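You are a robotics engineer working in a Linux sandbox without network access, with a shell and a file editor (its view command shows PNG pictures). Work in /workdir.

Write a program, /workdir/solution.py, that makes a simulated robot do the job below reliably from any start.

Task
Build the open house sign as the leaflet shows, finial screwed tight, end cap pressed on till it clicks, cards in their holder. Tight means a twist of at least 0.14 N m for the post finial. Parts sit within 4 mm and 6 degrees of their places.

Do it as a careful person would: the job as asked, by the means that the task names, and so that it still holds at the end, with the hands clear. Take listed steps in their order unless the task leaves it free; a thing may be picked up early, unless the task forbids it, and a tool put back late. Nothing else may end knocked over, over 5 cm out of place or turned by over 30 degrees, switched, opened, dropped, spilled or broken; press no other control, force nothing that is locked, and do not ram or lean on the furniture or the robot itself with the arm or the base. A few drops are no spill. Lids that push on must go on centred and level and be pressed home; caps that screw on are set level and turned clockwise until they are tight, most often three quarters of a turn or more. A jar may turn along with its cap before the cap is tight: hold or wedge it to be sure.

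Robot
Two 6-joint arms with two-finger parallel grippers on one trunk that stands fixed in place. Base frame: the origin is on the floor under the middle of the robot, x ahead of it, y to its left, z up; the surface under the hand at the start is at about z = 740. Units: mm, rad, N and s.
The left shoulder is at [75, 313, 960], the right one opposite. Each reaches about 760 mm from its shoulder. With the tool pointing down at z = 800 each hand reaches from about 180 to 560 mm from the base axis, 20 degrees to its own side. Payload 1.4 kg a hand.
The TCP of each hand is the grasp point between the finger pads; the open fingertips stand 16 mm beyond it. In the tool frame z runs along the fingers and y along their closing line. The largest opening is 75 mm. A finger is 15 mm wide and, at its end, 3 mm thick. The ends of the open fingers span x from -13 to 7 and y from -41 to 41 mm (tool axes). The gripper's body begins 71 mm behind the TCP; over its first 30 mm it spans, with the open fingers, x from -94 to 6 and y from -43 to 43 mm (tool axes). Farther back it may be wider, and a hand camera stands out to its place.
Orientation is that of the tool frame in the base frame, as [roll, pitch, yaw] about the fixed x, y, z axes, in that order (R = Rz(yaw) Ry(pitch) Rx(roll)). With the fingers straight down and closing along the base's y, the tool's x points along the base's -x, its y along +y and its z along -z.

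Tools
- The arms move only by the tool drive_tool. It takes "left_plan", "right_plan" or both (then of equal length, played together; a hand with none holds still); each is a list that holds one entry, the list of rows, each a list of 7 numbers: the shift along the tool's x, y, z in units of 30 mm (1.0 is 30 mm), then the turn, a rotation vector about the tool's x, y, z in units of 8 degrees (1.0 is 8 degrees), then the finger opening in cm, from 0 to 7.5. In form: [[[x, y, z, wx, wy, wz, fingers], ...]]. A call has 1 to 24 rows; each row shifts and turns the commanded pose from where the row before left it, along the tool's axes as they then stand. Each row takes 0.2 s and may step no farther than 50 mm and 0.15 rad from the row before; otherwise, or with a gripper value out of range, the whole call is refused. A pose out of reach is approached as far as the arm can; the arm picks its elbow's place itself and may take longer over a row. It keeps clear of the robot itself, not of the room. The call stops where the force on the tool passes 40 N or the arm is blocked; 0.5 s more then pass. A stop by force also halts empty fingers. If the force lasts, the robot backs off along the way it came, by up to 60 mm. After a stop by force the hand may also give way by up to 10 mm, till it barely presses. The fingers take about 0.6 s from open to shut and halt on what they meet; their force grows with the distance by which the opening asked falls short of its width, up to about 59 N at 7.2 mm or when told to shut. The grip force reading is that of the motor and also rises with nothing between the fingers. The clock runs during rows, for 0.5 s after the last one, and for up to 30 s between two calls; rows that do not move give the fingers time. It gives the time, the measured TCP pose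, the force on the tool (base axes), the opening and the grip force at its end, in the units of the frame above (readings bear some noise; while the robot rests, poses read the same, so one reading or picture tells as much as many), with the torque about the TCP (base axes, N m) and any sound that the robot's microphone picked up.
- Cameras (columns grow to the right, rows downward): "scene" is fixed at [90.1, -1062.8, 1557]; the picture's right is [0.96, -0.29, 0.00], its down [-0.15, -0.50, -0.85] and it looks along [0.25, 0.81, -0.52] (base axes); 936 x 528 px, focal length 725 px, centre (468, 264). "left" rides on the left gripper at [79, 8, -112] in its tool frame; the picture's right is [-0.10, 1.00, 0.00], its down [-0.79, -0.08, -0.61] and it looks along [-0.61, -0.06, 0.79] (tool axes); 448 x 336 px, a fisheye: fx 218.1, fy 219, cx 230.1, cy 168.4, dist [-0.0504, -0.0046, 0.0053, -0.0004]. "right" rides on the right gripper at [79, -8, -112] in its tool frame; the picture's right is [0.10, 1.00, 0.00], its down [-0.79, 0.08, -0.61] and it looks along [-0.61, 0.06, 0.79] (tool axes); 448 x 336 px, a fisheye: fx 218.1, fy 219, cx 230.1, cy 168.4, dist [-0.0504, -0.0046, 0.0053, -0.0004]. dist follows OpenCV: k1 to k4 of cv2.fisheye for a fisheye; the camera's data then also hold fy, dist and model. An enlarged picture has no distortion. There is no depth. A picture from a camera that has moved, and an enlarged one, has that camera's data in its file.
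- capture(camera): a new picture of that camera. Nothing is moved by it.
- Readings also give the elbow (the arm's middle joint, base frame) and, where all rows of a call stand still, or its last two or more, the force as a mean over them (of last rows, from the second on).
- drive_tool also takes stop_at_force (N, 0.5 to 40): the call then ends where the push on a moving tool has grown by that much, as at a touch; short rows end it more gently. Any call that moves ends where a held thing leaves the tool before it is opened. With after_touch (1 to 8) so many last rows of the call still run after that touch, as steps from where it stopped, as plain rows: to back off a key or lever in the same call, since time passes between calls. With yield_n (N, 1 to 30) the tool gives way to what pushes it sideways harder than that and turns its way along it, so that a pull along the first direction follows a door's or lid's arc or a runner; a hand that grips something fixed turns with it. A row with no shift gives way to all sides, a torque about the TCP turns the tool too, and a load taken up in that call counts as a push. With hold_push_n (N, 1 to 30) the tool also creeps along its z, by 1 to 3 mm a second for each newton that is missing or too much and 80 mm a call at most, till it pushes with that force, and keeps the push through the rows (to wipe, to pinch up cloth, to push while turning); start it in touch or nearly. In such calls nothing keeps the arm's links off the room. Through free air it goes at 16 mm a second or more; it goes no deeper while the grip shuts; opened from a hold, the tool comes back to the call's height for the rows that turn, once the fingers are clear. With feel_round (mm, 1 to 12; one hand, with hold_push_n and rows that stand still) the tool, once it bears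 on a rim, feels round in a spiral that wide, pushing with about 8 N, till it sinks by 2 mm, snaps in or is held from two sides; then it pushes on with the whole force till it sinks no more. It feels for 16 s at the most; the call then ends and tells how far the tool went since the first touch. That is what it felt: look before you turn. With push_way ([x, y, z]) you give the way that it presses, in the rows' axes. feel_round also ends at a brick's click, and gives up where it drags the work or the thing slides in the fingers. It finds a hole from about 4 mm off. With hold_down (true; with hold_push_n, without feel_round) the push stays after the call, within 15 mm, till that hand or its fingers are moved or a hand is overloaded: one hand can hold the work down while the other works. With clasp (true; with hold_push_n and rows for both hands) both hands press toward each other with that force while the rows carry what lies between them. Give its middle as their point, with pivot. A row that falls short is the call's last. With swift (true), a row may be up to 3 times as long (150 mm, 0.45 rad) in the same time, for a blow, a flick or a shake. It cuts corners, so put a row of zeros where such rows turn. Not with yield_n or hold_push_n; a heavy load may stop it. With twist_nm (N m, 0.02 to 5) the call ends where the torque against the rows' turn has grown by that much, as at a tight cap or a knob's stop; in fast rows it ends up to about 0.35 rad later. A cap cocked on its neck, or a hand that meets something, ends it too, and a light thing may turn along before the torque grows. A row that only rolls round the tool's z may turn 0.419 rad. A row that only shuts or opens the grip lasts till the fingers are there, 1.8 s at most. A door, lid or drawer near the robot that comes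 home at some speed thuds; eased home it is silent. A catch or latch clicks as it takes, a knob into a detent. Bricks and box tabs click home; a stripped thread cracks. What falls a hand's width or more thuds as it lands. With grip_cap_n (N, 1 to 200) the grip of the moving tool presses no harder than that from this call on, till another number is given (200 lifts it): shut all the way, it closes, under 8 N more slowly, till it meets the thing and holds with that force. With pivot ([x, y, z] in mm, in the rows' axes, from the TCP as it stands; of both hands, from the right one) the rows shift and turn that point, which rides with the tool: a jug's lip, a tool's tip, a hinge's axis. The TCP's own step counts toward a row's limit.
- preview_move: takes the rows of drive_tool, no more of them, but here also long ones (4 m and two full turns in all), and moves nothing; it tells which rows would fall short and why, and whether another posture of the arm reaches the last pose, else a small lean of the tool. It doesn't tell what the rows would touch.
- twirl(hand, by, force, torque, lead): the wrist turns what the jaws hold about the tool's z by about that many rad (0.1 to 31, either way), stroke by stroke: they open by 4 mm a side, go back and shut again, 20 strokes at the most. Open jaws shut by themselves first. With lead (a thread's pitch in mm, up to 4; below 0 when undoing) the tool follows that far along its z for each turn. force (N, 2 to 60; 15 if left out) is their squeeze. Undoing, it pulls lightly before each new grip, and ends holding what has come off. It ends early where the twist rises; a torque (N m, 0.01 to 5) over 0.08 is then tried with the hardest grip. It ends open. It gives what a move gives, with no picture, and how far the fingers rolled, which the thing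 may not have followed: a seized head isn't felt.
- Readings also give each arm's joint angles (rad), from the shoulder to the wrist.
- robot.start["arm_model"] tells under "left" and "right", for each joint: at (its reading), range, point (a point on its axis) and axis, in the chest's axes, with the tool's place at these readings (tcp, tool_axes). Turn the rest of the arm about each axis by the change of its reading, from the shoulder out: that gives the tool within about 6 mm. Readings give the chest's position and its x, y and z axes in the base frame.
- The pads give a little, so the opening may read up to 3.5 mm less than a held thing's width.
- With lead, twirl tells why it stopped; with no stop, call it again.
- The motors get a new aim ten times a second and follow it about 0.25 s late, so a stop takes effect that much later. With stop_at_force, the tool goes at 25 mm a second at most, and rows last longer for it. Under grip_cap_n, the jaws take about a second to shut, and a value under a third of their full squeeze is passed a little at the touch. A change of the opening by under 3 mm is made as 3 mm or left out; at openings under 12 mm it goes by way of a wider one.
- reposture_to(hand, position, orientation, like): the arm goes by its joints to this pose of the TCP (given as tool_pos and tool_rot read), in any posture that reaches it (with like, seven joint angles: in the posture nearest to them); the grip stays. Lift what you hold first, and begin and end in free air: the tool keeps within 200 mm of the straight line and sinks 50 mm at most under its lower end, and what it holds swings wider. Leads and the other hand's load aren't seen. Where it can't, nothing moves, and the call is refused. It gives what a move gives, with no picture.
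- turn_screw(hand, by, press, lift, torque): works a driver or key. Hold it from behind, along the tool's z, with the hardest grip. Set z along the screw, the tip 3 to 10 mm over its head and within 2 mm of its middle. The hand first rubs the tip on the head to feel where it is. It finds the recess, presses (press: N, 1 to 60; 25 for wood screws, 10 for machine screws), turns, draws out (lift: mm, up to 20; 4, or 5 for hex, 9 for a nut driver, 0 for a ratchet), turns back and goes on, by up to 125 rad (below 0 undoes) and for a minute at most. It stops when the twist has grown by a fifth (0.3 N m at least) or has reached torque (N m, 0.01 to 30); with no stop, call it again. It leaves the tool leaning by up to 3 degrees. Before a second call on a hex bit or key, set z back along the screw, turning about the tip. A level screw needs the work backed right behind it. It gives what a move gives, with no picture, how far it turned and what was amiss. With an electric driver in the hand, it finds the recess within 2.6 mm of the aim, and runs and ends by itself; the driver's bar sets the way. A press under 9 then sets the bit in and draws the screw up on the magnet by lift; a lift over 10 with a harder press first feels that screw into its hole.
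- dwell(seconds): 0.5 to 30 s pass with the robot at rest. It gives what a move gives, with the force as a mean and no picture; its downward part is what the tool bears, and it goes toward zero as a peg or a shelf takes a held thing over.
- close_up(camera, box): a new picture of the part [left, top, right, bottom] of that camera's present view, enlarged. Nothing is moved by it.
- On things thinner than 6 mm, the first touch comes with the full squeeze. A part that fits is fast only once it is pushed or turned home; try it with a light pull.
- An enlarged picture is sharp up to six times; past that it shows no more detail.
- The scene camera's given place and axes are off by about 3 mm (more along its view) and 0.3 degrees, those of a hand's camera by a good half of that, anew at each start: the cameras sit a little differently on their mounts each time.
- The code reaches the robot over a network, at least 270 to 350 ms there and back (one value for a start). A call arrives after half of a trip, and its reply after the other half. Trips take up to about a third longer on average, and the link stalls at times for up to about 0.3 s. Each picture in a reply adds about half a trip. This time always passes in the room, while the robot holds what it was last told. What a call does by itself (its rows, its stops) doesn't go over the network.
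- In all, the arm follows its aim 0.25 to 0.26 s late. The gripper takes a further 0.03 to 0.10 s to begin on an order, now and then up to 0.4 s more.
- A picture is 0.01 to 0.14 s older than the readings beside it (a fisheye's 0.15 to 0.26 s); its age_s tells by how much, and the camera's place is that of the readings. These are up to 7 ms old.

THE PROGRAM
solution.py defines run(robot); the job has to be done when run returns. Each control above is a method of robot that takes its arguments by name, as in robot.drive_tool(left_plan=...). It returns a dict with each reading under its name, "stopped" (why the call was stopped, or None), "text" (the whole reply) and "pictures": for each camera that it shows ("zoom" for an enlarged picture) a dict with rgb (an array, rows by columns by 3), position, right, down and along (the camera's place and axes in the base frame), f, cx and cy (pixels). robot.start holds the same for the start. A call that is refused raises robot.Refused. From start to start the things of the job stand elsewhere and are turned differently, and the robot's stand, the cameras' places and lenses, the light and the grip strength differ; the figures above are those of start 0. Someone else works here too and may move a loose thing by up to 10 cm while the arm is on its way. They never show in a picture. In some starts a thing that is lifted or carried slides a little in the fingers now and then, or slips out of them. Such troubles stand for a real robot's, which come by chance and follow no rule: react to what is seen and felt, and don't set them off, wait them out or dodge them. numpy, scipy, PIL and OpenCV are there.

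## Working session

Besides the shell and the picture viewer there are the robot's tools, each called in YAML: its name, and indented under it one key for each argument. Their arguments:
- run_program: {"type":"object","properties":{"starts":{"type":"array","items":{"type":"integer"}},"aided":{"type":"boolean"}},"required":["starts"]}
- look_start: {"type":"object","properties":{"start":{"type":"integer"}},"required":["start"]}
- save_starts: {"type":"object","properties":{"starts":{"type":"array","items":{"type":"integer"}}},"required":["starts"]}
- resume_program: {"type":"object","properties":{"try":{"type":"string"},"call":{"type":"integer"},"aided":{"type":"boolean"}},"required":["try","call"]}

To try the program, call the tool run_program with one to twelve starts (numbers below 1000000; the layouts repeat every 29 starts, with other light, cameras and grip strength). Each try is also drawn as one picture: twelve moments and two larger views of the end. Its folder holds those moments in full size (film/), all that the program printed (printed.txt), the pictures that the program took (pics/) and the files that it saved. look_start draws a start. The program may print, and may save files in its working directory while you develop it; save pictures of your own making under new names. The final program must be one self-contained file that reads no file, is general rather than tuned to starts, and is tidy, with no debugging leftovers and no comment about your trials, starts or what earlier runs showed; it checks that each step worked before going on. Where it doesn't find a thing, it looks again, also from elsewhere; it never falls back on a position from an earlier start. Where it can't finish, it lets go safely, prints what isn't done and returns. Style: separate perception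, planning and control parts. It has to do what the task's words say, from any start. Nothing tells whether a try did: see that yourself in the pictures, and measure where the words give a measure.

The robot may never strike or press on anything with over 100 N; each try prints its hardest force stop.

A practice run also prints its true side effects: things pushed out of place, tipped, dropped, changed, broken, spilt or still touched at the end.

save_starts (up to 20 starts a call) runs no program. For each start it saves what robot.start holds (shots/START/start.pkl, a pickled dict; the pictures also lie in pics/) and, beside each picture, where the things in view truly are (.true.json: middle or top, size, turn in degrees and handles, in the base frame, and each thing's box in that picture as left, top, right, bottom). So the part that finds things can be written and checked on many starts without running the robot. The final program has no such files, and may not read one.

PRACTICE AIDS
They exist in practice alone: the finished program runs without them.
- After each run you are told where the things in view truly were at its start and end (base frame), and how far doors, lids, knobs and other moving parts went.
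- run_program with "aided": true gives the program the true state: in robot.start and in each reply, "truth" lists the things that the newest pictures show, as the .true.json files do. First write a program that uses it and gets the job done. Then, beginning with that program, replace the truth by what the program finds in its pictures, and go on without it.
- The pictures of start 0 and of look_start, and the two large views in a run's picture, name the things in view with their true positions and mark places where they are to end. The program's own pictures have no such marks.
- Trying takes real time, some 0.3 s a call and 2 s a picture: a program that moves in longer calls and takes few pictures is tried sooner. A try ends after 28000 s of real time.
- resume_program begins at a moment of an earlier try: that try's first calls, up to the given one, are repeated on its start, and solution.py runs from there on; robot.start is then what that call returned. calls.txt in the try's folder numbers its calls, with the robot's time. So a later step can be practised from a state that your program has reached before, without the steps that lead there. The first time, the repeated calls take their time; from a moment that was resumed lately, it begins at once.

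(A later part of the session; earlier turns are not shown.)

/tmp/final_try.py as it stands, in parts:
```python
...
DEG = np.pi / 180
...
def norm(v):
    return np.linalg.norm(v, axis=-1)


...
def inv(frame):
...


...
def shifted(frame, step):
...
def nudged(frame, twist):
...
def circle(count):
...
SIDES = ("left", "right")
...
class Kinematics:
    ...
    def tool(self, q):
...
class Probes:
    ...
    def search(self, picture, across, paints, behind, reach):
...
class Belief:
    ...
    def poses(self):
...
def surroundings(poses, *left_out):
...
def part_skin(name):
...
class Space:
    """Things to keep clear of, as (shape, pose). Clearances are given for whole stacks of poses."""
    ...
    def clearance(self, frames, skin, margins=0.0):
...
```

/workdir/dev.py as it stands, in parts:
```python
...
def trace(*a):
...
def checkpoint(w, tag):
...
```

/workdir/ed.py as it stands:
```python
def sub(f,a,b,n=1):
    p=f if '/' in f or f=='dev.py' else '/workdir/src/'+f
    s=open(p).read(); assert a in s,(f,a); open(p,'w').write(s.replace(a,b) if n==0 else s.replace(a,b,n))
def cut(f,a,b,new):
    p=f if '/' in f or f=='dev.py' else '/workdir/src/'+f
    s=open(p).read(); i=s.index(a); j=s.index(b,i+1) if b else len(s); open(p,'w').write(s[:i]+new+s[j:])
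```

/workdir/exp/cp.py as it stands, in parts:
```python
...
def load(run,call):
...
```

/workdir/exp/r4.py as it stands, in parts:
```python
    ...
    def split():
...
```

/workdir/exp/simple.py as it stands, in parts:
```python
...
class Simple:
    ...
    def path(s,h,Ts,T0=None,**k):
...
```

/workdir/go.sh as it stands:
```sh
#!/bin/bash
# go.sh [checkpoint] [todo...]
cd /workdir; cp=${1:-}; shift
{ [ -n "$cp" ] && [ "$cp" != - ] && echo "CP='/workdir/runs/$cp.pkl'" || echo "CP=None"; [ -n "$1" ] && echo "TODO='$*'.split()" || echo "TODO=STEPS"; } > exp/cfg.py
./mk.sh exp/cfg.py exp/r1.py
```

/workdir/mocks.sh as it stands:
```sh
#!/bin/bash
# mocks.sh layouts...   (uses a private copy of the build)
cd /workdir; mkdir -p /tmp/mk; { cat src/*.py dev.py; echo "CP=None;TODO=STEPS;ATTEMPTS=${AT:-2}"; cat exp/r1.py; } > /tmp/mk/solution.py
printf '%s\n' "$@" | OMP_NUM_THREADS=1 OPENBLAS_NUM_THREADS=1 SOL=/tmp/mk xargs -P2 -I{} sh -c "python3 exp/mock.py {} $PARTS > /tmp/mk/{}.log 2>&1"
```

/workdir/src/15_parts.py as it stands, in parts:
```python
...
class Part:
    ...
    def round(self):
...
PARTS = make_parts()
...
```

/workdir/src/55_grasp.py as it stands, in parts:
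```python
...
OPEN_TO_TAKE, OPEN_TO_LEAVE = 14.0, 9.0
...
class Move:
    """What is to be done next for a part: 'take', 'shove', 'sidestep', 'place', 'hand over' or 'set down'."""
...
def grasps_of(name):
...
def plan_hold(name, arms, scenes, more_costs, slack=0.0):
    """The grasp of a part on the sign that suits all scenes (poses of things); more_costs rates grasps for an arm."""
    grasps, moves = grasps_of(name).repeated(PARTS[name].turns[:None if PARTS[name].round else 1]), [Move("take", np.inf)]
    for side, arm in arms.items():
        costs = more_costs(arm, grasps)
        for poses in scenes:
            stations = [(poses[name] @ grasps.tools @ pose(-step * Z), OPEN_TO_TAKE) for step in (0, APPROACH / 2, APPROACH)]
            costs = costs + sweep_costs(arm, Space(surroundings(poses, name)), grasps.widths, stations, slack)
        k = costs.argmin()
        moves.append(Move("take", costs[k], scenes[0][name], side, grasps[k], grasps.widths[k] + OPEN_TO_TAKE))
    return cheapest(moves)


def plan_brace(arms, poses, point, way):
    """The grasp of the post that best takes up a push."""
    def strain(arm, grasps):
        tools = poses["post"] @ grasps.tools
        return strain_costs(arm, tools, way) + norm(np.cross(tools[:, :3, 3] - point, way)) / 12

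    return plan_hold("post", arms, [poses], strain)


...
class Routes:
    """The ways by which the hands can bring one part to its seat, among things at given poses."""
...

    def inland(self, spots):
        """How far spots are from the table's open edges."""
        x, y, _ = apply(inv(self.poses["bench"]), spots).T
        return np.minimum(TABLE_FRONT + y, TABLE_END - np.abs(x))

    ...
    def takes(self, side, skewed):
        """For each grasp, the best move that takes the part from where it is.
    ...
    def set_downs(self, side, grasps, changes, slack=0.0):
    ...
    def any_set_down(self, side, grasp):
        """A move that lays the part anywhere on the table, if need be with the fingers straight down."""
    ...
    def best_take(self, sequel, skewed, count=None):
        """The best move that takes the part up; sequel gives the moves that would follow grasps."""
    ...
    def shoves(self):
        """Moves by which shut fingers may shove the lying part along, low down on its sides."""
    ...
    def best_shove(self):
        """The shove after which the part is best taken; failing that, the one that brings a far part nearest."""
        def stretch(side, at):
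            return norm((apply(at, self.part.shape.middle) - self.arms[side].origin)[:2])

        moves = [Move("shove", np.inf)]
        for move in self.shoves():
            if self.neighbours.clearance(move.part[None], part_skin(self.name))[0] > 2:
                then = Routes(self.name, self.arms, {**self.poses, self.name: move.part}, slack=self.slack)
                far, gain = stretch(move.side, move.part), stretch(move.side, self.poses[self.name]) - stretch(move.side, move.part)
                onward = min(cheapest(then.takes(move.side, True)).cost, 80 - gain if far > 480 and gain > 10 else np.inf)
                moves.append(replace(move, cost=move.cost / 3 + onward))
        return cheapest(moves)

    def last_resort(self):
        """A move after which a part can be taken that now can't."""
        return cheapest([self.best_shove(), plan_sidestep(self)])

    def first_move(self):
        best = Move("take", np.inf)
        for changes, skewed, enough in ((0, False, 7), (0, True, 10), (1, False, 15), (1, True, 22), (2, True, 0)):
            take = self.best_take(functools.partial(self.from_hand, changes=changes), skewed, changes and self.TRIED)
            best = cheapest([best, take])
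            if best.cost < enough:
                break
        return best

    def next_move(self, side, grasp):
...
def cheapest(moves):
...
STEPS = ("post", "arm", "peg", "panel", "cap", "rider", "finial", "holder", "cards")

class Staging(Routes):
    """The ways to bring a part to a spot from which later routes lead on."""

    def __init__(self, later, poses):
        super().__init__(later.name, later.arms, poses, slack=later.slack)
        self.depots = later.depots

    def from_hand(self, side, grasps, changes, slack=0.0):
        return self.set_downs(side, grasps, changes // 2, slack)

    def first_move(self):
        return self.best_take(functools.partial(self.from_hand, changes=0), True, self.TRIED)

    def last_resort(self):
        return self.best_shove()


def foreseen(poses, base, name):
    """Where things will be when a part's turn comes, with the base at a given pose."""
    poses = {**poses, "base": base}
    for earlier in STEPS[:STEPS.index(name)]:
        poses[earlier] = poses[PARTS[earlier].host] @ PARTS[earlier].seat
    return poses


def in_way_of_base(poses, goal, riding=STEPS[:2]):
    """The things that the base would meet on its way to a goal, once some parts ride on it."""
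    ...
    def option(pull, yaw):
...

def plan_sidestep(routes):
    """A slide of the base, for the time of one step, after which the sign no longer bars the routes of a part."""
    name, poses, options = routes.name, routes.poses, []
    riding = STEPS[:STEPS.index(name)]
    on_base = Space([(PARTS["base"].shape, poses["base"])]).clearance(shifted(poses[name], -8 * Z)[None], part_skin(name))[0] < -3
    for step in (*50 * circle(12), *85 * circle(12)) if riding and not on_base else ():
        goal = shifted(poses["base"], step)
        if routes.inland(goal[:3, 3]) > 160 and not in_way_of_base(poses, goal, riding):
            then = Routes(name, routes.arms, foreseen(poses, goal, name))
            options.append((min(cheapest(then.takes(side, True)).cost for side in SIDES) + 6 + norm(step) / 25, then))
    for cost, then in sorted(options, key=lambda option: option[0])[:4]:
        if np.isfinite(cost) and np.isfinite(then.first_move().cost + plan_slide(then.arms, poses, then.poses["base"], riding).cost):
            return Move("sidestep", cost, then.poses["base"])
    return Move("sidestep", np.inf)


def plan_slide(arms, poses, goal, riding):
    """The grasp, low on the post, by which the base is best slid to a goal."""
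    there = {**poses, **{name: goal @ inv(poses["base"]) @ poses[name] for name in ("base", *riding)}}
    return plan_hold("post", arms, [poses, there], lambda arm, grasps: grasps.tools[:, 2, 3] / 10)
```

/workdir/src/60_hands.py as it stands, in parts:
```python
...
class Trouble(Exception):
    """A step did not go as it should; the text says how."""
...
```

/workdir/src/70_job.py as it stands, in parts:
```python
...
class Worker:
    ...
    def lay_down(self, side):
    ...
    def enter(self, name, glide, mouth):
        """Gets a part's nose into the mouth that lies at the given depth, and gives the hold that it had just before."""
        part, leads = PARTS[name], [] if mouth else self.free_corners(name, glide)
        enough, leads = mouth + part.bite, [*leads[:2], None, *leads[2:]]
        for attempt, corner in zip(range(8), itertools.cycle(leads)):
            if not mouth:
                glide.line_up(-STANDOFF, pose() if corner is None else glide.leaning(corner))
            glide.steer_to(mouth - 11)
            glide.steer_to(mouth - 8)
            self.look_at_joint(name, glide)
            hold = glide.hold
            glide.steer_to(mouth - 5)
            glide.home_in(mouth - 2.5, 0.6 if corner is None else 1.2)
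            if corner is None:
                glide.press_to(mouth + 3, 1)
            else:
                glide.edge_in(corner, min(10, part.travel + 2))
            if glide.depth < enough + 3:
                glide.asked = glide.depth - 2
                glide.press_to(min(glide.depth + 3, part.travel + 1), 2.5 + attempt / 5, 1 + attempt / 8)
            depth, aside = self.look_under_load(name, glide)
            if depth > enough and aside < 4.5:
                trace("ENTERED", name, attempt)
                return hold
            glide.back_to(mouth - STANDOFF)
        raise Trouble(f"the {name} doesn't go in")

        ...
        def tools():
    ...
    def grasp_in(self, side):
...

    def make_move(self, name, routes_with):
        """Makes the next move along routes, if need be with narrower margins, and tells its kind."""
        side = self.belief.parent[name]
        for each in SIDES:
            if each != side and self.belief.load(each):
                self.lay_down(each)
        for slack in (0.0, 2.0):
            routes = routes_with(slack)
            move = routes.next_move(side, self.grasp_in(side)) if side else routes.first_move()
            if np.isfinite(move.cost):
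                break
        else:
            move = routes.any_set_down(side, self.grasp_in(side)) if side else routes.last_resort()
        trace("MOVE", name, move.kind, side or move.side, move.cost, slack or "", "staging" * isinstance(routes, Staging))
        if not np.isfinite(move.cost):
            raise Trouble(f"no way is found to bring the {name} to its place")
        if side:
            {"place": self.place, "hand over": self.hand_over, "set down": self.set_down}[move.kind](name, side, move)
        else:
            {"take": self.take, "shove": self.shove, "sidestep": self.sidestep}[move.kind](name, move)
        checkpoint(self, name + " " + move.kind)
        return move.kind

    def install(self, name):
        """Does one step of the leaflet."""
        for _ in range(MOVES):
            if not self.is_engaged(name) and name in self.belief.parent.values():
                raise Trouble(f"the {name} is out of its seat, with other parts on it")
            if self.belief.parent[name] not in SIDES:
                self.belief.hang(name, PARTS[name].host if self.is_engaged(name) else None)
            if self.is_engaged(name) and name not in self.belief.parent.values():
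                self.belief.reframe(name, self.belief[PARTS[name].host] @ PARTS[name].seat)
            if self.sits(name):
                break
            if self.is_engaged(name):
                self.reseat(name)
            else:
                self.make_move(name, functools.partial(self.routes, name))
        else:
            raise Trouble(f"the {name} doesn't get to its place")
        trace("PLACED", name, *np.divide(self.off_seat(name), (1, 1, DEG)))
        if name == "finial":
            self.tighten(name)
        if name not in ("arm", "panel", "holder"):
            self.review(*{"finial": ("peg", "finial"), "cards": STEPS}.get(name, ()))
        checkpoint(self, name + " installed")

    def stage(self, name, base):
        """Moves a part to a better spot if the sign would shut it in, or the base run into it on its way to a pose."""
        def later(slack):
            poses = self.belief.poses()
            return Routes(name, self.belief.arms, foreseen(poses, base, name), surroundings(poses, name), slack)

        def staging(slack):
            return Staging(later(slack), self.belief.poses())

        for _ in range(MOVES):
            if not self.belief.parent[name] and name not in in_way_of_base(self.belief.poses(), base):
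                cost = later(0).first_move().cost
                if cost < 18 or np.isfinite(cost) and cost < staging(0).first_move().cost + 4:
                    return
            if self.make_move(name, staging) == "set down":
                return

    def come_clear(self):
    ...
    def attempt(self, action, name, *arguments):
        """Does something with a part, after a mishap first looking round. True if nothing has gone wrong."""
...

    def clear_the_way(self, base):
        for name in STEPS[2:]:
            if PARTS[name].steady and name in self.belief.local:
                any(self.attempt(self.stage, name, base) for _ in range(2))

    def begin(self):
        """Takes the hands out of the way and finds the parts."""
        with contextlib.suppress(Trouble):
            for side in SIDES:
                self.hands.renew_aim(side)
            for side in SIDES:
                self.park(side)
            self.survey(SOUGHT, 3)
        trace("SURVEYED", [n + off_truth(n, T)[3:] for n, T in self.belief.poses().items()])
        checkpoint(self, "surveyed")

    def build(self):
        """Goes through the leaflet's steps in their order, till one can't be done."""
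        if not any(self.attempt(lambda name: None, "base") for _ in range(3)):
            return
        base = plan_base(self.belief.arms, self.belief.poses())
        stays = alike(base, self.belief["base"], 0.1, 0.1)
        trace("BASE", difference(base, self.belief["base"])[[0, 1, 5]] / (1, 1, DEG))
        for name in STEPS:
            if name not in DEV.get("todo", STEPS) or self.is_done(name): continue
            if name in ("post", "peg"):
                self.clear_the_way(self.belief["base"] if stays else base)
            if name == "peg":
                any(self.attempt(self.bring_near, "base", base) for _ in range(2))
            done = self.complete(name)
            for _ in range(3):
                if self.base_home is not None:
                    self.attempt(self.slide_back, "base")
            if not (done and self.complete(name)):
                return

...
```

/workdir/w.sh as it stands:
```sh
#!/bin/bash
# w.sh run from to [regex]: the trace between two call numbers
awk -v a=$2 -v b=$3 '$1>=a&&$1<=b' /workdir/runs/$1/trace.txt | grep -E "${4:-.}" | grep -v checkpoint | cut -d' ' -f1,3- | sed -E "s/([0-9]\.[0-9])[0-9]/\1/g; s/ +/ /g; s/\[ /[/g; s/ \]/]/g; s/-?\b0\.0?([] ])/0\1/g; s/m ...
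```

View /workdir/v/a.png

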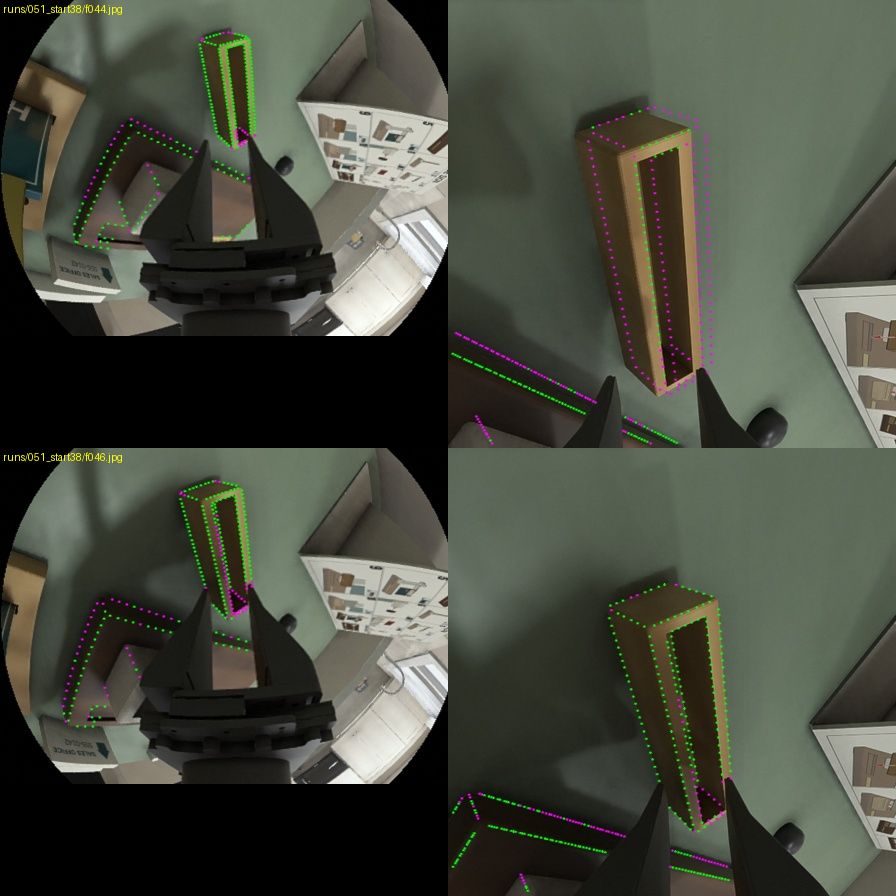

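```bash
cd /workdir && cat > exp/t93.py <<'EOF'
import sys; sys.path[:0]=['/workdir','/workdir/exp']
from cp import *
w=load('051_start38',640); B=w.belief; P=B.poses()
print(P['post'],P['base'],P['leaflet'],sep='\n')
g=grasps_of('post'); T=P['post']@g.tools; arm=B.arms['left']
for name in ('none',*P):
    Q={k:v for k,v in P.items() if k!=name or k=='post'}
    print(name,[round(plan_hold('post',{'left':arm},[Q],lambda a,g:0*g.costs,sl).cost,1) for sl in (0,2,4)])
m=plan_hold('post',{'left':arm},[P],lambda a,g:0*g.costs,4); print(m.part@m.grasp.tools[0])
w=load('051_start38',48); B=w.belief; P=B.poses()
for name in ('none','base','leaflet'):
  Q={k:v for k,v in P.items() if k!=name}
  for sl in (0,2):
    R=Routes('holder',B.arms,Q,slack=sl)
    for side in SIDES:
        t=R.takes(side,True); c=np.array([m.cost for m in t])+grasps_of('holder').costs; m=t[c.argmin()]
        print(name,sl,side,np.isfinite(c).sum(),round(c.min(),1),m.grasp and m.grasp.widths,m.gap,m.grasp and (m.part@m.grasp.tools[0])[:3,[0,2]].T.ravel())
R=Routes('holder',B.arms,P)
for m in R.shoves(): print(m.side,m.cost,m.step,m.tool[:3,3],cheapest(Routes('holder',B.arms,{**P,'holder':m.part}).takes(m.side,True)).cost)
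EOF
python3 exp/t93.py
```

```text
[[ -0.13   0.99  -0.   586.33]
 [ -0.99  -0.13   0.    51.48]
 [ -0.     0.     1.   752.5 ]
 [  0.     0.     0.     1.  ]]
[[ -0.15   0.99  -0.   548.94]
 [ -0.99  -0.15  -0.   -28.86]
 [ -0.     0.     1.   740.  ]
 [  0.     0.     0.     1.  ]]
[[  -0.01    1.      0.01  845.53]
 [  -1.     -0.01    0.   -259.36]
 [   0.     -0.01    1.    740.1 ]
 [   0.      0.      0.      1.  ]]
none [inf, np.float64(8.1), np.float64(4.2)]
base [inf, np.float64(8.1), np.float64(4.2)]
bench [inf, np.float64(8.1), np.float64(4.2)]
rack [inf, np.float64(8.1), np.float64(4.2)]
panel [inf, np.float64(8.1), np.float64(4.2)]
rider [inf, np.float64(8.1), np.float64(4.2)]
leaflet [inf, np.float64(8.1), np.float64(4.2)]
holder [inf, np.float64(8.1), np.float64(4.2)]
arm [np.float64(2.6), np.float64(1.7), np.float64(1.4)]
cards [np.float64(0.2), np.float64(0.1), np.float64(0.1)]
finial [inf, np.float64(8.1), np.float64(4.2)]
cap [inf, np.float64(8.1), np.float64(4.2)]
peg [np.float64(0.4), np.float64(0.1), np.float64(0.1)]
post [inf, np.float64(8.1), np.float64(4.2)]
[[ -0.34   0.13   0.93 577.81]
 [  0.05   0.99  -0.13  52.62]
 [ -0.94   0.    -0.34 875.56]
 [  0.     0.     0.     1.  ]]
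none 0 left 0 inf None None None
none 0 right 0 inf None None None
none 2 left 4 34.8 [5.5] 25.5 [ 0.65  0.74 -0.18  0.33 -0.49 -0.81]
none 2 right 0 inf None None None
base 0 left 88 27.2 [5.5] 25.5 [-0.14 -0.86 -0.49  0.74  0.24 -0.62]
base 0 right 26 13.0 [26.] 55.0 [-0.47 -0.44 -0.77  0.56  0.52 -0.64]
base 2 left 94 26.6 [5.5] 25.5 [-0.14 -0.86 -0.49  0.74  0.24 -0.62]
base 2 right 36 12.6 [26.] 55.0 [-0.47 -0.44 -0.77  0.56  0.52 -0.64]
leaflet 0 left 0 inf None None None
leaflet 0 right 0 inf None None None
leaflet 2 left 4 34.8 [5.5] 25.5 [ 0.65  0.74 -0.18  0.33 -0.49 -0.81]
leaflet 2 right 0 inf None None None
```

```bash
cd /workdir && for d in runs/04[6-9]* runs/05*; do s=${d##*start}; grep -E "MOVE.*(take.*staging|shove|sidestep)" $d/trace.txt | cut -d' ' -f4- | uniq | head -5| sed "s/^/L$((s%29)) /"; done | sed 's/staging/S/' | sort -V | awk '{k=$1; $1=""; a[k]=a[k]"|"$0} END{for(k in a) print k, a[k]}' | sort -V | cut -c1-330; echo; grep -hE "MOVE.* take" runs/04[6-9]*/trace.txt runs/05*/trace.txt | grep -v staging | awk '$7>33{print $4,$7,$8}' | sort | tr '\n' '|'
```

```text
L1 | cards take right 16.74 S| cards take right 17.54 S
L2 | peg take right 21.74 2.0 S
L4 | rider shove None inf 2.0
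L7 | cap take right 19.74 S| cards take left 21.65 S| cards take left 21.67 S| cards take left 21.95 S
L9 | cap take right 17.81 2.0 S| holder shove None inf 2.0 S| holder take left 45.79 2.0 S| holder take left 46.78 2.0 S| holder take left 47.72 2.0 S
L10 | finial take right 15.21 S
L16 | holder shove None inf 2.0 S| holder shove None inf 2.0 S| holder shove None inf 2.0 S| holder sidestep None 22.64 2.0| holder sidestep None 23.83 2.0
L22 | rider shove None inf 2.0 S| rider sidestep None 12.26 2.0
L24 | cards shove None inf 2.0
L28 | holder shove right 0.15 2.0 S| holder shove right 0.16 2.0 S

holder 34.9 |holder 53.85 |peg 37.1 |
```

```bash
cd /workdir && cat > /tmp/e.py <<'EOF'
from ed import sub,cut
G='src/55_grasp.py'; J='src/70_job.py'
sub(G,'''        moves.append(Move("take", costs[k], scenes[0][name], side, grasps[k], grasps.widths[k] + OPEN_TO_TAKE))
    return cheapest(moves)
''','''        moves.append(Move("take", costs[k], scenes[0][name], side, grasps[k], grasps.widths[k] + OPEN_TO_TAKE))
    return cheapest(moves)
''')
sub(G,'''    return plan_hold("post", arms, [poses], strain)
''','''    moves = {slack: plan_hold("post", arms, [poses], strain, slack) for slack in (0, 2, 4)}
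    return moves[min(moves, key=lambda slack: moves[slack].cost + 3 * slack)]
''')
sub(G,'''    def inland(self, spots):''','''    def among(self, poses):
        """The like routes, with things at other poses."""
        return Routes(self.name, self.arms, poses, slack=self.slack)

    def inland(self, spots):''')
sub(G,'''                then = Routes(self.name, self.arms, {**self.poses, self.name: move.part}, slack=self.slack)
''','''                then = self.among({**self.poses, self.name: move.part})
''')
cut(G,'    def last_resort(self):','    def first_move(self):','''    def best_sidestep(self, built):
        """A slide of the base, for a while, after which what is built of the sign no longer bars the routes."""
        poses, options = self.poses, []
        sunk = shifted(poses[self.name], -8 * Z)[None]
        on_base = Space([(PARTS["base"].shape, poses["base"])]).clearance(sunk, part_skin(self.name))[0] < -3
        for step in (*50 * circle(12), *85 * circle(12)) if "post" in built and not on_base else ():
            goal = shifted(poses["base"], step)
            if self.inland(goal[:3, 3]) > 160 and not in_way_of_base(poses, goal, built):
                then = self.among(slid(poses, goal, built))
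                options.append((min(cheapest(then.takes(side, True)).cost for side in SIDES) + 6 + norm(step) / 25, then))
        for cost, then in sorted(options, key=lambda option: option[0])[:4]:
            if np.isfinite(cost) and np.isfinite(then.first_move().cost + plan_slide(self.arms, poses, then.poses["base"], built).cost):
                return Move("sidestep", cost, then.poses["base"])
        return Move("sidestep", np.inf)

    def last_resort(self, built):
        """A move after which a part can be taken that now can't."""
        return cheapest([self.best_shove(), self.best_sidestep(built)])

''')
cut(G,'class Staging(Routes):','def foreseen(','''class Staging(Routes):
    """The ways to bring a part to a spot from which later routes lead on."""

    RASH = 40  # a way that costs more is likely to leave the part worse off

    def __init__(self, later, poses):
        super().__init__(later.name, later.arms, poses, slack=later.slack)
        self.later, self.depots = later, later.depots

    def among(self, poses):
        return Staging(self.later, poses)

    def from_hand(self, side, grasps, changes, slack=0.0):
        return self.set_downs(side, grasps, changes // 2, slack)

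    def first_move(self):
        move = self.best_take(functools.partial(self.from_hand, changes=0), True, self.TRIED)
        return move if move.cost < self.RASH else Move("take", np.inf)


def slid(poses, goal, riding):
    """Where things will be once the base has been slid to a goal with the parts that ride on it."""
    return {**poses, **{name: goal @ inv(poses["base"]) @ poses[name] for name in ("base", *riding)}}


''')
cut(G,'def plan_sidestep(routes):',None,'''def plan_slide(arms, poses, goal, riding):
    """The grasp, low on the post, by which the base is best slid to a goal."""
    return plan_hold("post", arms, [poses, slid(poses, goal, riding)], lambda arm, grasps: grasps.tools[:, 2, 3] / 10)

''')
sub(J,'routes.last_resort()','routes.last_resort(self.built)')
cut(J,'    def clear_the_way(self, base):','    def begin(self):','''    def restore_base(self):
        for _ in range(3):
            if self.base_home is not None:
                self.attempt(self.slide_back, "base")

    def clear_the_way(self, base):
        for name in STEPS[2:]:
            if PARTS[name].steady and name in self.belief.local:
                any(self.attempt(self.stage, name, base) for _ in range(3))
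        self.restore_base()

''')
sub(J,'''            for _ in range(3):
                if self.base_home is not None:
                    self.attempt(self.slide_back, "base")
            if not (done''','''            self.restore_base()
            if not (done''')
sub(J,'''if name in ("post", "peg"):''','''if name in ("post", "arm", "peg"):''')
cut(J,'    def make_move(self, name, routes_with):','    def install(self, name):','''    def plan_move(self, name, routes_with):
        """The next move along routes, if need be with narrower margins."""
        side = self.belief.parent[name]
        for slack in (0.0, 2.0):
            routes = routes_with(slack)
            move = routes.next_move(side, self.grasp_in(side)) if side else routes.first_move()
            if np.isfinite(move.cost):
                break
        else:
            move = routes.any_set_down(side, self.grasp_in(side)) if side else routes.last_resort(self.built)
        trace("MOVE", name, move.kind, side or move.side, move.cost, slack or "", "staging" * isinstance(routes, Staging))
        return move

    def make_move(self, name, move):
        if not np.isfinite(move.cost):
            raise Trouble(f"no way is found to bring the {name} to its place")
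        if side := self.belief.parent[name]:
            {"place": self.place, "hand over": self.hand_over, "set down": self.set_down}[move.kind](name, side, move)
        else:
            {"take": self.take, "shove": self.shove, "sidestep": self.sidestep}[move.kind](name, move)
        checkpoint(self, name + " " + move.kind)

    def free_hands_for(self, name):
        for side in SIDES:
            if self.belief.load(side) and self.belief.parent[name] != side:
                self.lay_down(side)

''')
sub(J,'''                self.make_move(name, functools.partial(self.routes, name))
''','''                self.free_hands_for(name)
                self.make_move(name, self.plan_move(name, functools.partial(self.routes, name)))
''')
sub(J,'''            if self.make_move(name, staging) == "set down":
                return
''','''            self.free_hands_for(name)
            move = self.plan_move(name, staging)
            if np.isfinite(move.cost):
                self.make_move(name, move)
            if move.kind == "set down" or not np.isfinite(move.cost):
                return
''')
EOF
PYTHONPATH=/workdir python3 /tmp/e.py; ./go.sh -; (time ./mocks.sh 9 16 22 28 ) 2>&1 | grep real; for k in 9 16 22 28; do echo == $k; grep -E "TROUBLE|END|staging|sidestep|BASE" runs/mock$k/trace.txt | cut -c1-200; tail -2 /tmp/mk/$k.log; done
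```

```text
real	5m31.432s
== 9
13 57s BASE [-21.   0.  -6.]
13 64s MOVE cap take right 21.49  staging
21 66s MOVE cap set down right 12.42  staging
29 78s MOVE holder shove None inf 2.0 staging
59 104s MOVE holder shove None inf 2.0 staging
91 130s MOVE holder shove None inf 2.0 staging
345 178s MOVE holder sidestep None 24.1 2.0 
359 179s checkpoint holder sidestep
439 198s END undone [] true 
== 16
13 62s BASE [-42.   0.  -9.]
13 76s MOVE holder shove right 19.42 2.0 staging
381 159s END undone [] true 
== 22
13 55s BASE [-42.   0.  21.]
13 64s MOVE rider shove None inf 2.0 staging
42 93s MOVE rider shove None inf 2.0 staging
63 117s MOVE rider shove None inf 2.0 staging
187 147s MOVE rider sidestep None 10.97 2.0 
202 148s checkpoint rider sidestep
401 171s END undone [] true 
== 28
13 2s BASE [0. 0. 0.]
366 100s END undone [] true 
```

```bash
cd /workdir && grep -nE "MOVE|TROUBLE|edge|press|seen|ENTERED" runs/051_start35/trace.txt | sed -n '/holder take/,/cards take/p' | cut -d' ' -f1,3- | sed -E 's/^[0-9]+://; s/([0-9]\.[0-9])[0-9]/\1/g; s/ +/ /g; s/\[ /[/g; s/ \]/]/g' | cut -c1-110 | head -64
```

```text
874 MOVE holder take right 12.8 
890 MOVE holder place right 4.7 
897 seen -13.0 [-0.0 2.5 0.] [1.8 0.2 -0.0]
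903 seen -8.7 [-4.9 0.9 0.] [-0.0 8.2 0.1]
906 edge [49. 13. 0.] -> 1.2 [2.8 0.2 -0.]
907 press 4.2 2.5 1.0 -> 1.7 [2.7 0.8 -0.] [-0.2 -0.6 -0.2] [-3.9, -3.3, 3.1]
910 seen 0.4 [2.5 0.5 -0.] [-1.4 -0.8 0.3]
919 seen -10.1 [0.8 0.5 -0.] [-0.3 0.3 -0.1]
922 edge [49. -13. 0.] -> 2.5 [-0.0 -2.3 0.]
923 press 5.5 2.7 1.1 -> 3.0 [1.0 -0.8 -0.] [-0.1 -0.7 -0.3] [-5.2, -2.9, 6.4]
926 seen 1.5 [3.9 0.3 -0.] [-0.3 -8.1 0.0]
935 seen -9.7 [1.3 0.0 -0.] [-0.3 -1.5 -0.2]
941 press 3.0 1 0.0 -> 1.8 [-0.2 0.5 0.] [0.0 -0.1 -0.3] [-3.9, -4.1, 1.6]
942 press 4.8 2.9 1.2 -> 3.5 [-0.2 -0.1 0.] [0.0 0.2 -0.0] [-4.6, -4.7, 4.5]
945 seen 2.1 [0.3 0.5 -0.] [0.2 0.0 0.2]
954 seen -8.9 [-0.2 0.3 0.] [0.4 0.5 0.1]
957 edge [-49. -13. 0.] -> 3.1 [0.6 -0.8 -0.]
958 press 6 3.1 1.3 -> 3.5 [1.1 -0.0 -0.] [-0.1 -0.1 0.0] [-4.4, -3.5, 6.8]
961 seen 1.9 [0.3 0.5 0.] [-0.2 -0.0 0.2]
969 seen -7.4 [-4.4 -0.5 0.] [-0.0 8.0 0.3]
972 edge [49. 13. 0.] -> 1.9 [0.8 0.0 -0.]
973 press 4.9 3.3 1.5 -> 2.0 [2.5 0.9 -0.] [0.0 -0.7 -0.0] [-3.4, -3.0, 4.1]
976 seen 0.7 [1.6 0.6 -0.] [-0.8 -0.5 0.1]
985 seen -9.6 [0.2 -0.9 -0.] [-0.9 0.4 -0.0]
988 edge [49. -13. 0.] -> 1.4 [-0.9 -1.3 -0.]
989 press 4.4 3.5 1.6 -> 2.7 [-0.1 0.7 0.] [0.1 -0.4 -0.1] [-5.0, -3.5, 4.1]
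992 seen 1.5 [2.4 0.5 0.] [-0.1 -7.7 0.1]
1001 seen -10.0 [1.6 0.4 0.] [-0.0 -1.5 -0.1]
1007 press 3.0 1 0.0 -> 2.7 [-1.0 -0.3 -0.] [-0.2 0.2 -0.1] [-0.5, -0.7, 2.9]
1008 press 5.7 3.7 1.7 -> 4.2 [-0.6 0.4 -0.] [0.1 0.1 0.2] [-3.3, -2.1, 7.0]
1011 seen 2.3 [-0.3 0.4 -0.] [0.2 -0.0 0.3]
1020 seen -5.8 [-2.0 -0.0 -0.] [0.4 0.6 0.1]
1023 edge [-49. -13. 0.] -> 1.4 [2.4 -1.0 0.]
1024 press 4.4 3.9 1.8 -> 1.9 [2.2 -0.5 0.] [-0.1 -0.8 -0.1] [-3.8, -3.6, 7.3]
1027 seen -0.0 [2.0 -0. 0.] [-0.2 -0.8 0.1]
1029 TROUBLE the holder doesn't go in
1045 MOVE holder place right 9.2 
1053 seen -12.2 [-0.8 0.1 -0.] [-0.8 0.0 0.6]
1060 seen -9.1 [-0.3 -0.1 -0.] [-0.1 -0.2 -0.2]
1063 edge [49. 13. 0.] -> 3.0 [0.3 -0.7 -0.]
1064 press 6 2.5 1.0 -> 4.2 [0.4 0.4 0.] [-0.2 -0.2 -0.0] [-4.3, -2.6, 8.7]
1068 seen 1.5 [0.3 -0.0 0.] [-0.9 -0.2 0.2]
1078 seen -7.7 [-0.1 0.7 0.] [0.3 0.2 -0.0]
1081 edge [49. -13. 0.] -> 2.5 [-0.5 -1.8 -0.]
1082 press 5.5 2.7 1.1 -> 3.4 [0.5 -1.0 -0.] [-0.1 -0.1 -0.0] [-2.4, -1.8, 6.5]
1086 seen 2.0 [-0.3 -0.1 -0.] [-0.3 -0.1 0.2]
1096 seen -9.6 [0.5 0.6 0.] [-0.2 -0.1 0.2]
1100 press 3.0 1 0.0 -> 2.8 [-0.4 -0.6 -0.] [-0.5 0.1 0.1] [-5.1, -3.4, 4.6]
1101 press 5.8 2.9 1.2 -> 3.0 [0.3 -0.1 0.] [-0.4 -0.5 0.1] [-3.4, -1.1, 8.2]
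1105 seen 1.6 [-0.2 -0.3 -0.] [-0.6 -0.4 0.3]
1114 seen -6.9 [-1.3 0.9 -0.] [0.0 -0.1 -0.1]
1117 edge [-49. 13. 0.] -> 1.0 [-0.5 0.9 0.]
1118 press 4.0 3.1 1.3 -> 1.5 [-1.3 0.1 -0.] [-0.1 0.3 -0.1] [-4.7, -3.2, 8.6]
1122 seen -0.2 [-2.0 -0.0 -0.] [-0.3 0.4 0.0]
1132 seen -7.3 [0.7 0.0 0.] [0.4 0.2 -0.0]
1135 edge [-49. -13. 0.] -> 3.0 [1.2 0.0 0.]
1136 press 6 3.3 1.5 -> 3.6 [1. 0.0 0.] [-0.0 -0.5 -0.1] [-1.3, 0.8, 9.1]
1140 seen 1.8 [0.3 0.3 0.] [-0.3 -0.4 0.2]
1149 seen -4.3 [-1.1 -1.3 -0.] [-0.5 -0. -0.2]
1152 edge [49. 13. 0.] -> 1.3 [1.8 -4.5 -0.]
1153 press 4.3 3.5 1.6 -> 2.6 [3.4 -0.3 0.] [-0.3 -0.7 -0.0] [-3.8, -3.6, 4.1]
1157 seen -0.5 [3.9 -0.6 0.] [-0.8 -0.7 0.1]
1167 seen -8.9 [0.9 0.2 0.] [-0.0 0.1 -0.0]
1170 edge [49. -13. 0.] -> 3.1 [-0.3 -1.4 -0.]
```

```bash
cd /workdir && for d in runs/04[6-9]* runs/05*; do grep -B1 "ENTERED holder" $d/trace.txt | grep -E "seen|ENTERED" | awk '{printf "%s ", ($3=="seen"? $4: "a"$5"|")}'; done; echo; W=100 ./w.sh 051_start35 942 945; W=120 ./w.sh 051_start35 1200 1330 "MOVE|seen|ENTERED|SIGN|released"; n=$(awk '$1==945 && $4=="holder"{print substr($3,5)}' runs/051_start35/trace.txt|head -1); python3 sheet.py v/a.png 1 0.85 runs/051_start35/f$n.jpg
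```

```text
3.87 a0| 2.88 a0| 4.3 a0| 4.06 a0| 4.33 a0| 3.81 a0| 4.41 a0| 4.09 a0| 4.06 a0| 4.69 a0| 4.14 a0| 3.37 a0| 4.01 a1| 3.23 a0| 4.6 a0| 4.81 a0| 4.0 a3| 3.01 a0| 4.15 a0| 4.22 a0| 4.26 a0| 3.28 a0| 4.32 a0| 2.69 a0| 4.9 a0| 3.33 a0| 4.52 a0| 4.83 a0| 4.04 a0| 3.63 a0| 3.57 a0| 3.88 a0| 4.1 a0| 2.85 a0| 4.06 a0| 3.85 a0| 3.66 a0| 4.27 a0| 4.03 a0| 3.13 a0| 4.48 a0| 2.8 a1| 4.55 a0| 4.58 a2| 3.64 a1| 4.42 a2| 4.21 a0| 4.4 a0| 4.78 a1| 3.89 a0| 3.96 a0| 3.27 a0| 4.26 a0| 4.26 a0| 4.54 a0| 
942 press 4.8 2.9 1.2 -> 3.5 [-0.2 -0.1 0] [0 0.2 0] [-4.6 -4.7 4.5]
945 #267 base+++++++ n271 f76 w54 1.6mm 0.3deg
945 #268 holder n177 f74 w51 0.1mm 0.3deg
945 seen 2.1 [0.3 0.5 0] [0.2 0 0.2]
1201 SIGN {arm: 0.4/1.9 panel: 3.6/0.9 rider: -0.0/1.5} true po+1.0 ar+1.0 pa+2.8 ri+1.5z929
1228 MOVE panel reseat right 3.8 3.0 1.2 0.4
1242 seen 154.4 [0.4 0 -1.5] [0.1 0 -0.2]
1247 seen 154.1 [-0.7 0 -1.3] [0.9 -0.7 -0.2]
1252 seen 155.8 [0 0 0.8] [0.3 -0.9 -0.4]
1253 released at -0.5 3.7 1.1
1259 SIGN {panel: 0.5/0.4} true po+1.0 ar+1.0 pa-0.2 ri+1.5z929
1259 MOVE holder take right 7.4 
1273 MOVE holder place right 4.5 
1278 seen -15.7 [2.4 -1.1 0] [0.1 -0.3 -0.5]
1284 seen -9.1 [-4.0 -0.7 0] [-0.2 7.1 0.4]
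1294 seen -1.3 [8.8 2.7 0] [0.3 -8.2 0]
1303 seen -11.0 [1.6 -1.2 0] [0 -0.2 -0.2]
1311 seen 4.7 [0.1 0.3 0] [0 -0.7 0]
1311 ENTERED holder 1
1315 seen 4.6 [0.1 0 0] [0 -0.6 0]
1316 released at 0.7 1.8 0.8
1322 SIGN {holder: 0.0/0.3} true po+1.0 ar+1.0 pa-0.2 ri+1.5z929
1322 MOVE cards take right 29.2 
```

View /workdir/v/a.png

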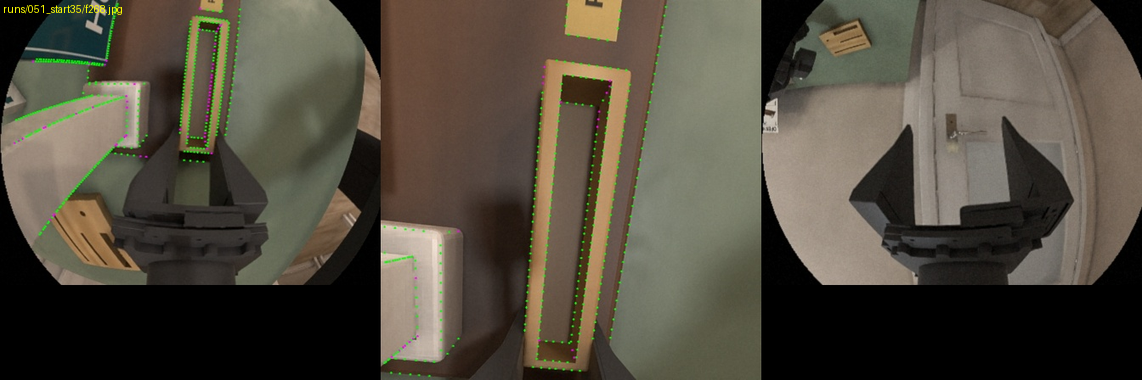

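```bash
cd /workdir && cat > /tmp/e.py <<'EOF'
from ed import sub,cut
J='src/70_job.py'
sub(J,'''            if depth > enough and aside < 4.5:
''','''            centred = name == "holder" and aside < 1  # in its shallow seat, this tells more than its depth
            if depth > enough - 1.3 * centred and aside < 4.5:
''')
EOF
PYTHONPATH=/workdir python3 /tmp/e.py; ./go.sh -; grep checkpoint runs/mock9/trace.txt | head -9 | tr '\n' '|'; cat > exp/t94.py <<'EOF'
import sys; sys.path[:0]=['/workdir','/workdir/exp']
from cp import *
w=load('mock9',59); B=w.belief; P=B.poses(); name='holder'; built=w.built; print(built)
base=nudged(P['base'],np.r_[-21,0,0,0,0,-6*DEG])
R=Staging(Routes(name,B.arms,foreseen(P,base,name),surroundings(P,name),2),P)
for step in (*50*circle(12),*85*circle(12)):
    goal=shifted(P['base'],step); way=in_way_of_base(P,goal,built)
    if way: print(step,way); continue
    then=R.among(slid(P,goal,built)); c=[cheapest(then.takes(s,True)).cost for s in SIDES]
    print(step,np.array(c),np.isfinite(min(c)) and (then.best_take(functools.partial(then.from_hand,changes=0),True,40).cost,plan_slide(B.arms,P,goal,built).cost))
EOF
python3 exp/t94.py
```

```text
13 0s checkpoint surveyed|21 65s checkpoint cap take|29 67s checkpoint cap set down|37 85s checkpoint post take|46 86s checkpoint post hand over|48 87s checkpoint post lined up|59 87s checkpoint post place|59 87s checkpoint post installed|67 111s checkpoint arm take|['base', 'post']
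[48.3  12.94  0.  ] {'holder'}
[35.36 35.36  0.  ] {'rack', 'holder'}
[12.94 48.3   0.  ] {'panel', 'rack'}
[-12.94  48.3    0.  ] {'panel', 'rack', 'cards'}
[-35.36  35.36   0.  ] {'rack', 'cards'}
[-48.3   12.94   0.  ] {'peg', 'cards'}
[-48.3  -12.94   0.  ] {'peg', 'cards'}
[-35.36 -35.36   0.  ] {'cards'}
[-12.94 -48.3    0.  ] [inf inf] False
[ 12.94 -48.3    0.  ] [inf inf] False
[ 35.36 -35.36   0.  ] {'holder'}
[ 48.3  -12.94   0.  ] {'holder'}
[82.1 22.   0. ] {'holder'}
[60.1 60.1  0. ] {'panel', 'holder', 'rack'}
[22.  82.1  0. ] {'panel', 'rack', 'holder'}
[-22.   82.1   0. ] {'panel', 'rack', 'cards'}
[-60.1  60.1   0. ] {'rack', 'cards'}
[-82.1  22.    0. ] {'peg', 'cards'}
[-82.1 -22.    0. ] {'peg', 'cards'}
[-60.1 -60.1   0. ] {'peg', 'cards', 'finial'}
[-22.  -82.1   0. ] {'finial'}
[ 22.  -82.1   0. ] {'holder'}
[ 60.1 -60.1   0. ] {'holder'}
[ 82.1 -22.    0. ] {'holder'}
```

```bash
cd /workdir && grep -E "MOVE|slide|checkpoint" runs/mock9/trace.txt | sed -n '/finial installed/,$p' | cut -c1-100 | head -24; cat > exp/t94.py <<'EOF'
import sys; sys.path[:0]=['/workdir','/workdir/exp']
from cp import *
for cp in (59,345):
  w=load('mock9',cp); B=w.belief; P=B.poses(); name='holder'; built=w.built; print(built)
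  for step in (*50*circle(12),*85*circle(12)):
    goal=shifted(P['base'],step); way=in_way_of_base(P,goal,built)
    if way&{'holder','rack'}: continue
    then=Routes(name,B.arms,{k:v for k,v in slid(P,goal,built).items() if k not in way},slack=0); c=[(np.array([m.cost for m in then.takes(s,True)])+grasps_of(name).costs).min() for s in SIDES]
    print(step,way,np.array(c),np.isfinite(min(c)) and plan_slide(B.arms,then.poses|{k:P[k] for k in built},goal,built).cost)
EOF
python3 exp/t94.py
```

```text
345 157s checkpoint finial installed
345 178s MOVE holder sidestep None 24.1 2.0 
353 178s slide [-0.5   0.43  0.09] [-0.5   0.43 -1.31  0.06  0.14  0.09] [-0.5, 0.6, -0.3] [0.0, -0.
359 179s checkpoint holder sidestep
359 188s MOVE holder take left 44.32  
368 188s checkpoint holder take
368 189s MOVE holder set down left 15.02  
376 189s checkpoint holder set down
376 193s MOVE holder take left 9.01  
384 193s checkpoint holder take
384 193s MOVE holder place left 4.81  
386 194s checkpoint holder lined up
396 194s checkpoint holder place
396 194s checkpoint holder installed
404 195s slide [0.1  0.94 0.1 ] [ 0.1   0.94 -0.73  0.24  0.    0.1 ] [-0.5, 0.6, -0.3] [0.0, -0.02,
411 195s MOVE cards take left 6.0  
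419 196s checkpoint cards take
419 196s MOVE cards place left 3.56  
422 196s checkpoint cards lined up
432 196s checkpoint cards place
436 198s checkpoint cards installed
['base', 'post']
[-48.3   12.94   0.  ] {'cards', 'peg'} [inf inf] False
[-48.3  -12.94   0.  ] {'cards', 'peg'} [inf inf] False
[-35.36 -35.36   0.  ] {'cards'} [inf inf] False
[-12.94 -48.3    0.  ] set() [inf inf] False
[ 12.94 -48.3    0.  ] set() [inf inf] False
[-82.1  22.    0. ] {'cards', 'peg'} [  inf 34.15] 8.005752876651936
[-82.1 -22.    0. ] {'cards', 'peg'} [29.45 34.15] 8.002635046789482
[-60.1 -60.1   0. ] {'cards', 'peg', 'finial'} [29.45   inf] 8.002865051939471
[-22.  -82.1   0. ] {'finial'} [29.45   inf] 10.464844544910259
['base', 'post', 'arm', 'peg', 'panel', 'cap', 'rider', 'finial']
[-48.3   12.94   0.  ] {'cards'} [33.63   inf] 10.45355303677737
[-48.3  -12.94   0.  ] {'cards'} [31.04   inf] 10.442362390415747
[-35.36 -35.36   0.  ] {'cards'} [31.54   inf] 10.429857960396127
[-12.94 -48.3    0.  ] set() [29.52   inf] 15.943026818739558
[ 12.94 -48.3    0.  ] set() [33.2  inf] inf
[-82.1  22.    0. ] {'cards'} [29.9  inf] 10.493080222843346
[-82.1 -22.    0. ] {'cards'} [28.17   inf] 10.461558349823274
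[-60.1 -60.1   0. ] {'cards'} [28.17   inf] 10.431355043896662
[-22.  -82.1   0. ] set() [28.17   inf] 15.399820793003881
```

```bash
cd /workdir && cat > exp/t95.py <<'EOF'
import glob,re,numpy as np
rows=[]
for f in glob.glob('/workdir/runs/04[6-9]*/trace.txt')+glob.glob('/workdir/runs/05*/trace.txt'):
    L=[l for l in open(f) if 'LAG' not in l and 'fit#' not in l]; mv=''
    for i,l in enumerate(L):
        if ' MOVE ' in l: mv=' '.join(l.split()[3:6])
        if l.split()[2:3]==['gap'] and 'steer' in L[i-1]:
            m=np.array(re.search(r'\[(.*?)\]',L[i-1]).group(1).split(),float)
            rows.append((np.linalg.norm(m),f.split('/')[-2],mv,l.split()[3:],' '.join(L[i+1].split()[2:])[:60]))
rows.sort(reverse=True); print(len(rows),np.percentile([r[0] for r in rows],[50,90,99]))
for r in rows[:14]: print('%.1f'%r[0],*r[1:])
print()
for r in rows:
    if r[3][1]=='5.5': print('%.1f'%r[0],*r[1:])
EOF
python3 exp/t95.py; grep -B6 -A1 "cards isn't seen in" runs/051_start33/trace.txt | cut -d' ' -f1,3- | cut -c1-120; grep "MOVE cards" runs/051_start33/trace.txt
```

```text
864 [0.91635136 1.63978505 3.39447165]
6.4 049_start42 cards take right ['12.5', '13'] held [-8.14 -0.2 1.49 0.48 -0.83 -0.72]
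5.7 049_start54 peg take left ['14.7', '16.0'] RECAL left 345.9 0.54 0.66 [-8.13 -0.87 -2.29 0.2 0.06 -0.24
5.0 051_start38 holder take left ['0.0', '5.5'] TROUBLE the fingers shut to 0 mm on the holder
4.9 048_start16 holder take left ['4.5', '5.5'] held [ 0.27 -0.05 8.71 -2.78 -1.48 -1.68]
4.5 049_start41 arm reseat right ['15.2', '16'] press 57.0 2.5 0 -> 59.25 [-0.11 -0. 0.25] [ 0.34 0.36 -0.3 
3.9 051_start34 cards take left ['12.4', '13'] held [-4.68 0.3 -1.34 0.46 -0.05 -0.1 ]
3.8 051_start57 cards take left ['12.5', '13'] held [ 0.88 0.19 -0.54 0.16 0.14 -0.18]
3.5 048_start67 rider take left ['4.3', '5'] held [-0.37 0.64 -0.91 0.16 0.52 -0.23]
3.4 049_start58 holder take right ['25.1', '26.0'] held [ 1.25 0.17 -0.28 -0.38 0.39 0.47]
3.4 051_start30 panel take left ['23.9', '24.6'] held [-4.86 0.34 1.43 -0.44 0.04 -0.78]
3.3 048_start66 peg take left ['14.6', '16.0'] held [-2.38 0.12 -0.38 -0.44 3.8 0.54]
3.2 048_start59 peg take left ['14.7', '16.0'] held [-1.13 -0.02 -1.27 0.43 0.66 -0.52]
3.2 051_start69 arm reseat left ['27.3', '28'] press 57.0 2.5 0 -> 58.16 [ 0.44 0.01 -1.53] [-0.49 -0.15 -0
2.8 050_start75 holder hand over ['25.4', '26.0'] checkpoint holder hand over

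5.0 051_start38 holder take left ['0.0', '5.5'] TROUBLE the fingers shut to 0 mm on the holder
4.9 048_start16 holder take left ['4.5', '5.5'] held [ 0.27 -0.05 8.71 -2.78 -1.48 -1.68]
1.6 048_start67 holder take left ['4.3', '5.5'] held [ 3.71 0.64 1.45 -0.44 -7.33 0.43]
1.2 050_start79 holder take right ['4.7', '5.5'] held [-0.24 -0.03 -0.22 -0.8 0.13 -0.1 ]
0.4 048_start16 holder take right ['4.5', '5.5'] held [-3.04 -0.16 2.26 -0.13 20.64 0.09]
1663 fit#720 cards n466 f7 w3 moved 30.5mm 13.4deg
1663 fit#721 cards n465 f15 w4 moved 34.9mm 54.9deg
1663 fit#722 cards n407 f24 w7 moved 37.4mm 40.1deg
1663 fit#723 cards n405 f9 w4 moved 42.2mm 17.9deg
1663 fit#724 cards n360 f23 w6 moved 42.7mm 35.2deg
1663 SEARCHED cards 0.06 0.34 [ -6.22   1.06  16.1   -9.45 -33.33   2.5 ]
1663 TROUBLE the cards isn't seen in the hand as it was taken
1663 WHERE install make_move place look_at_joint check_held
--
1687 fit#782 cards n443 f7 w3 moved 27.6mm 11.5deg
1687 fit#783 cards n448 f17 w5 moved 39.2mm 61.7deg
1687 fit#784 cards n382 f16 w4 moved 40.8mm 34.4deg
1687 fit#785 cards n471 f17 w5 moved 29.4mm 28.8deg
1687 fit#786 cards n379 f13 w5 moved 39.3mm 55.6deg
1687 SEARCHED cards 0.12 0.27 [ -4.     2.04  11.91 -10.09 -35.76   0.  ]
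1687 TROUBLE the cards isn't seen in the hand as it was taken
1687 WHERE install make_move place look_at_joint check_held
1611 3815s MOVE cards take left 16.38  
1627 3839s MOVE cards set down left 15.14  
1641 3870s MOVE cards take left 9.5  
1656 3889s MOVE cards place left 7.7  
1680 3971s MOVE cards place left 10.62  
1710 4056s MOVE cards place left 15.68  
```

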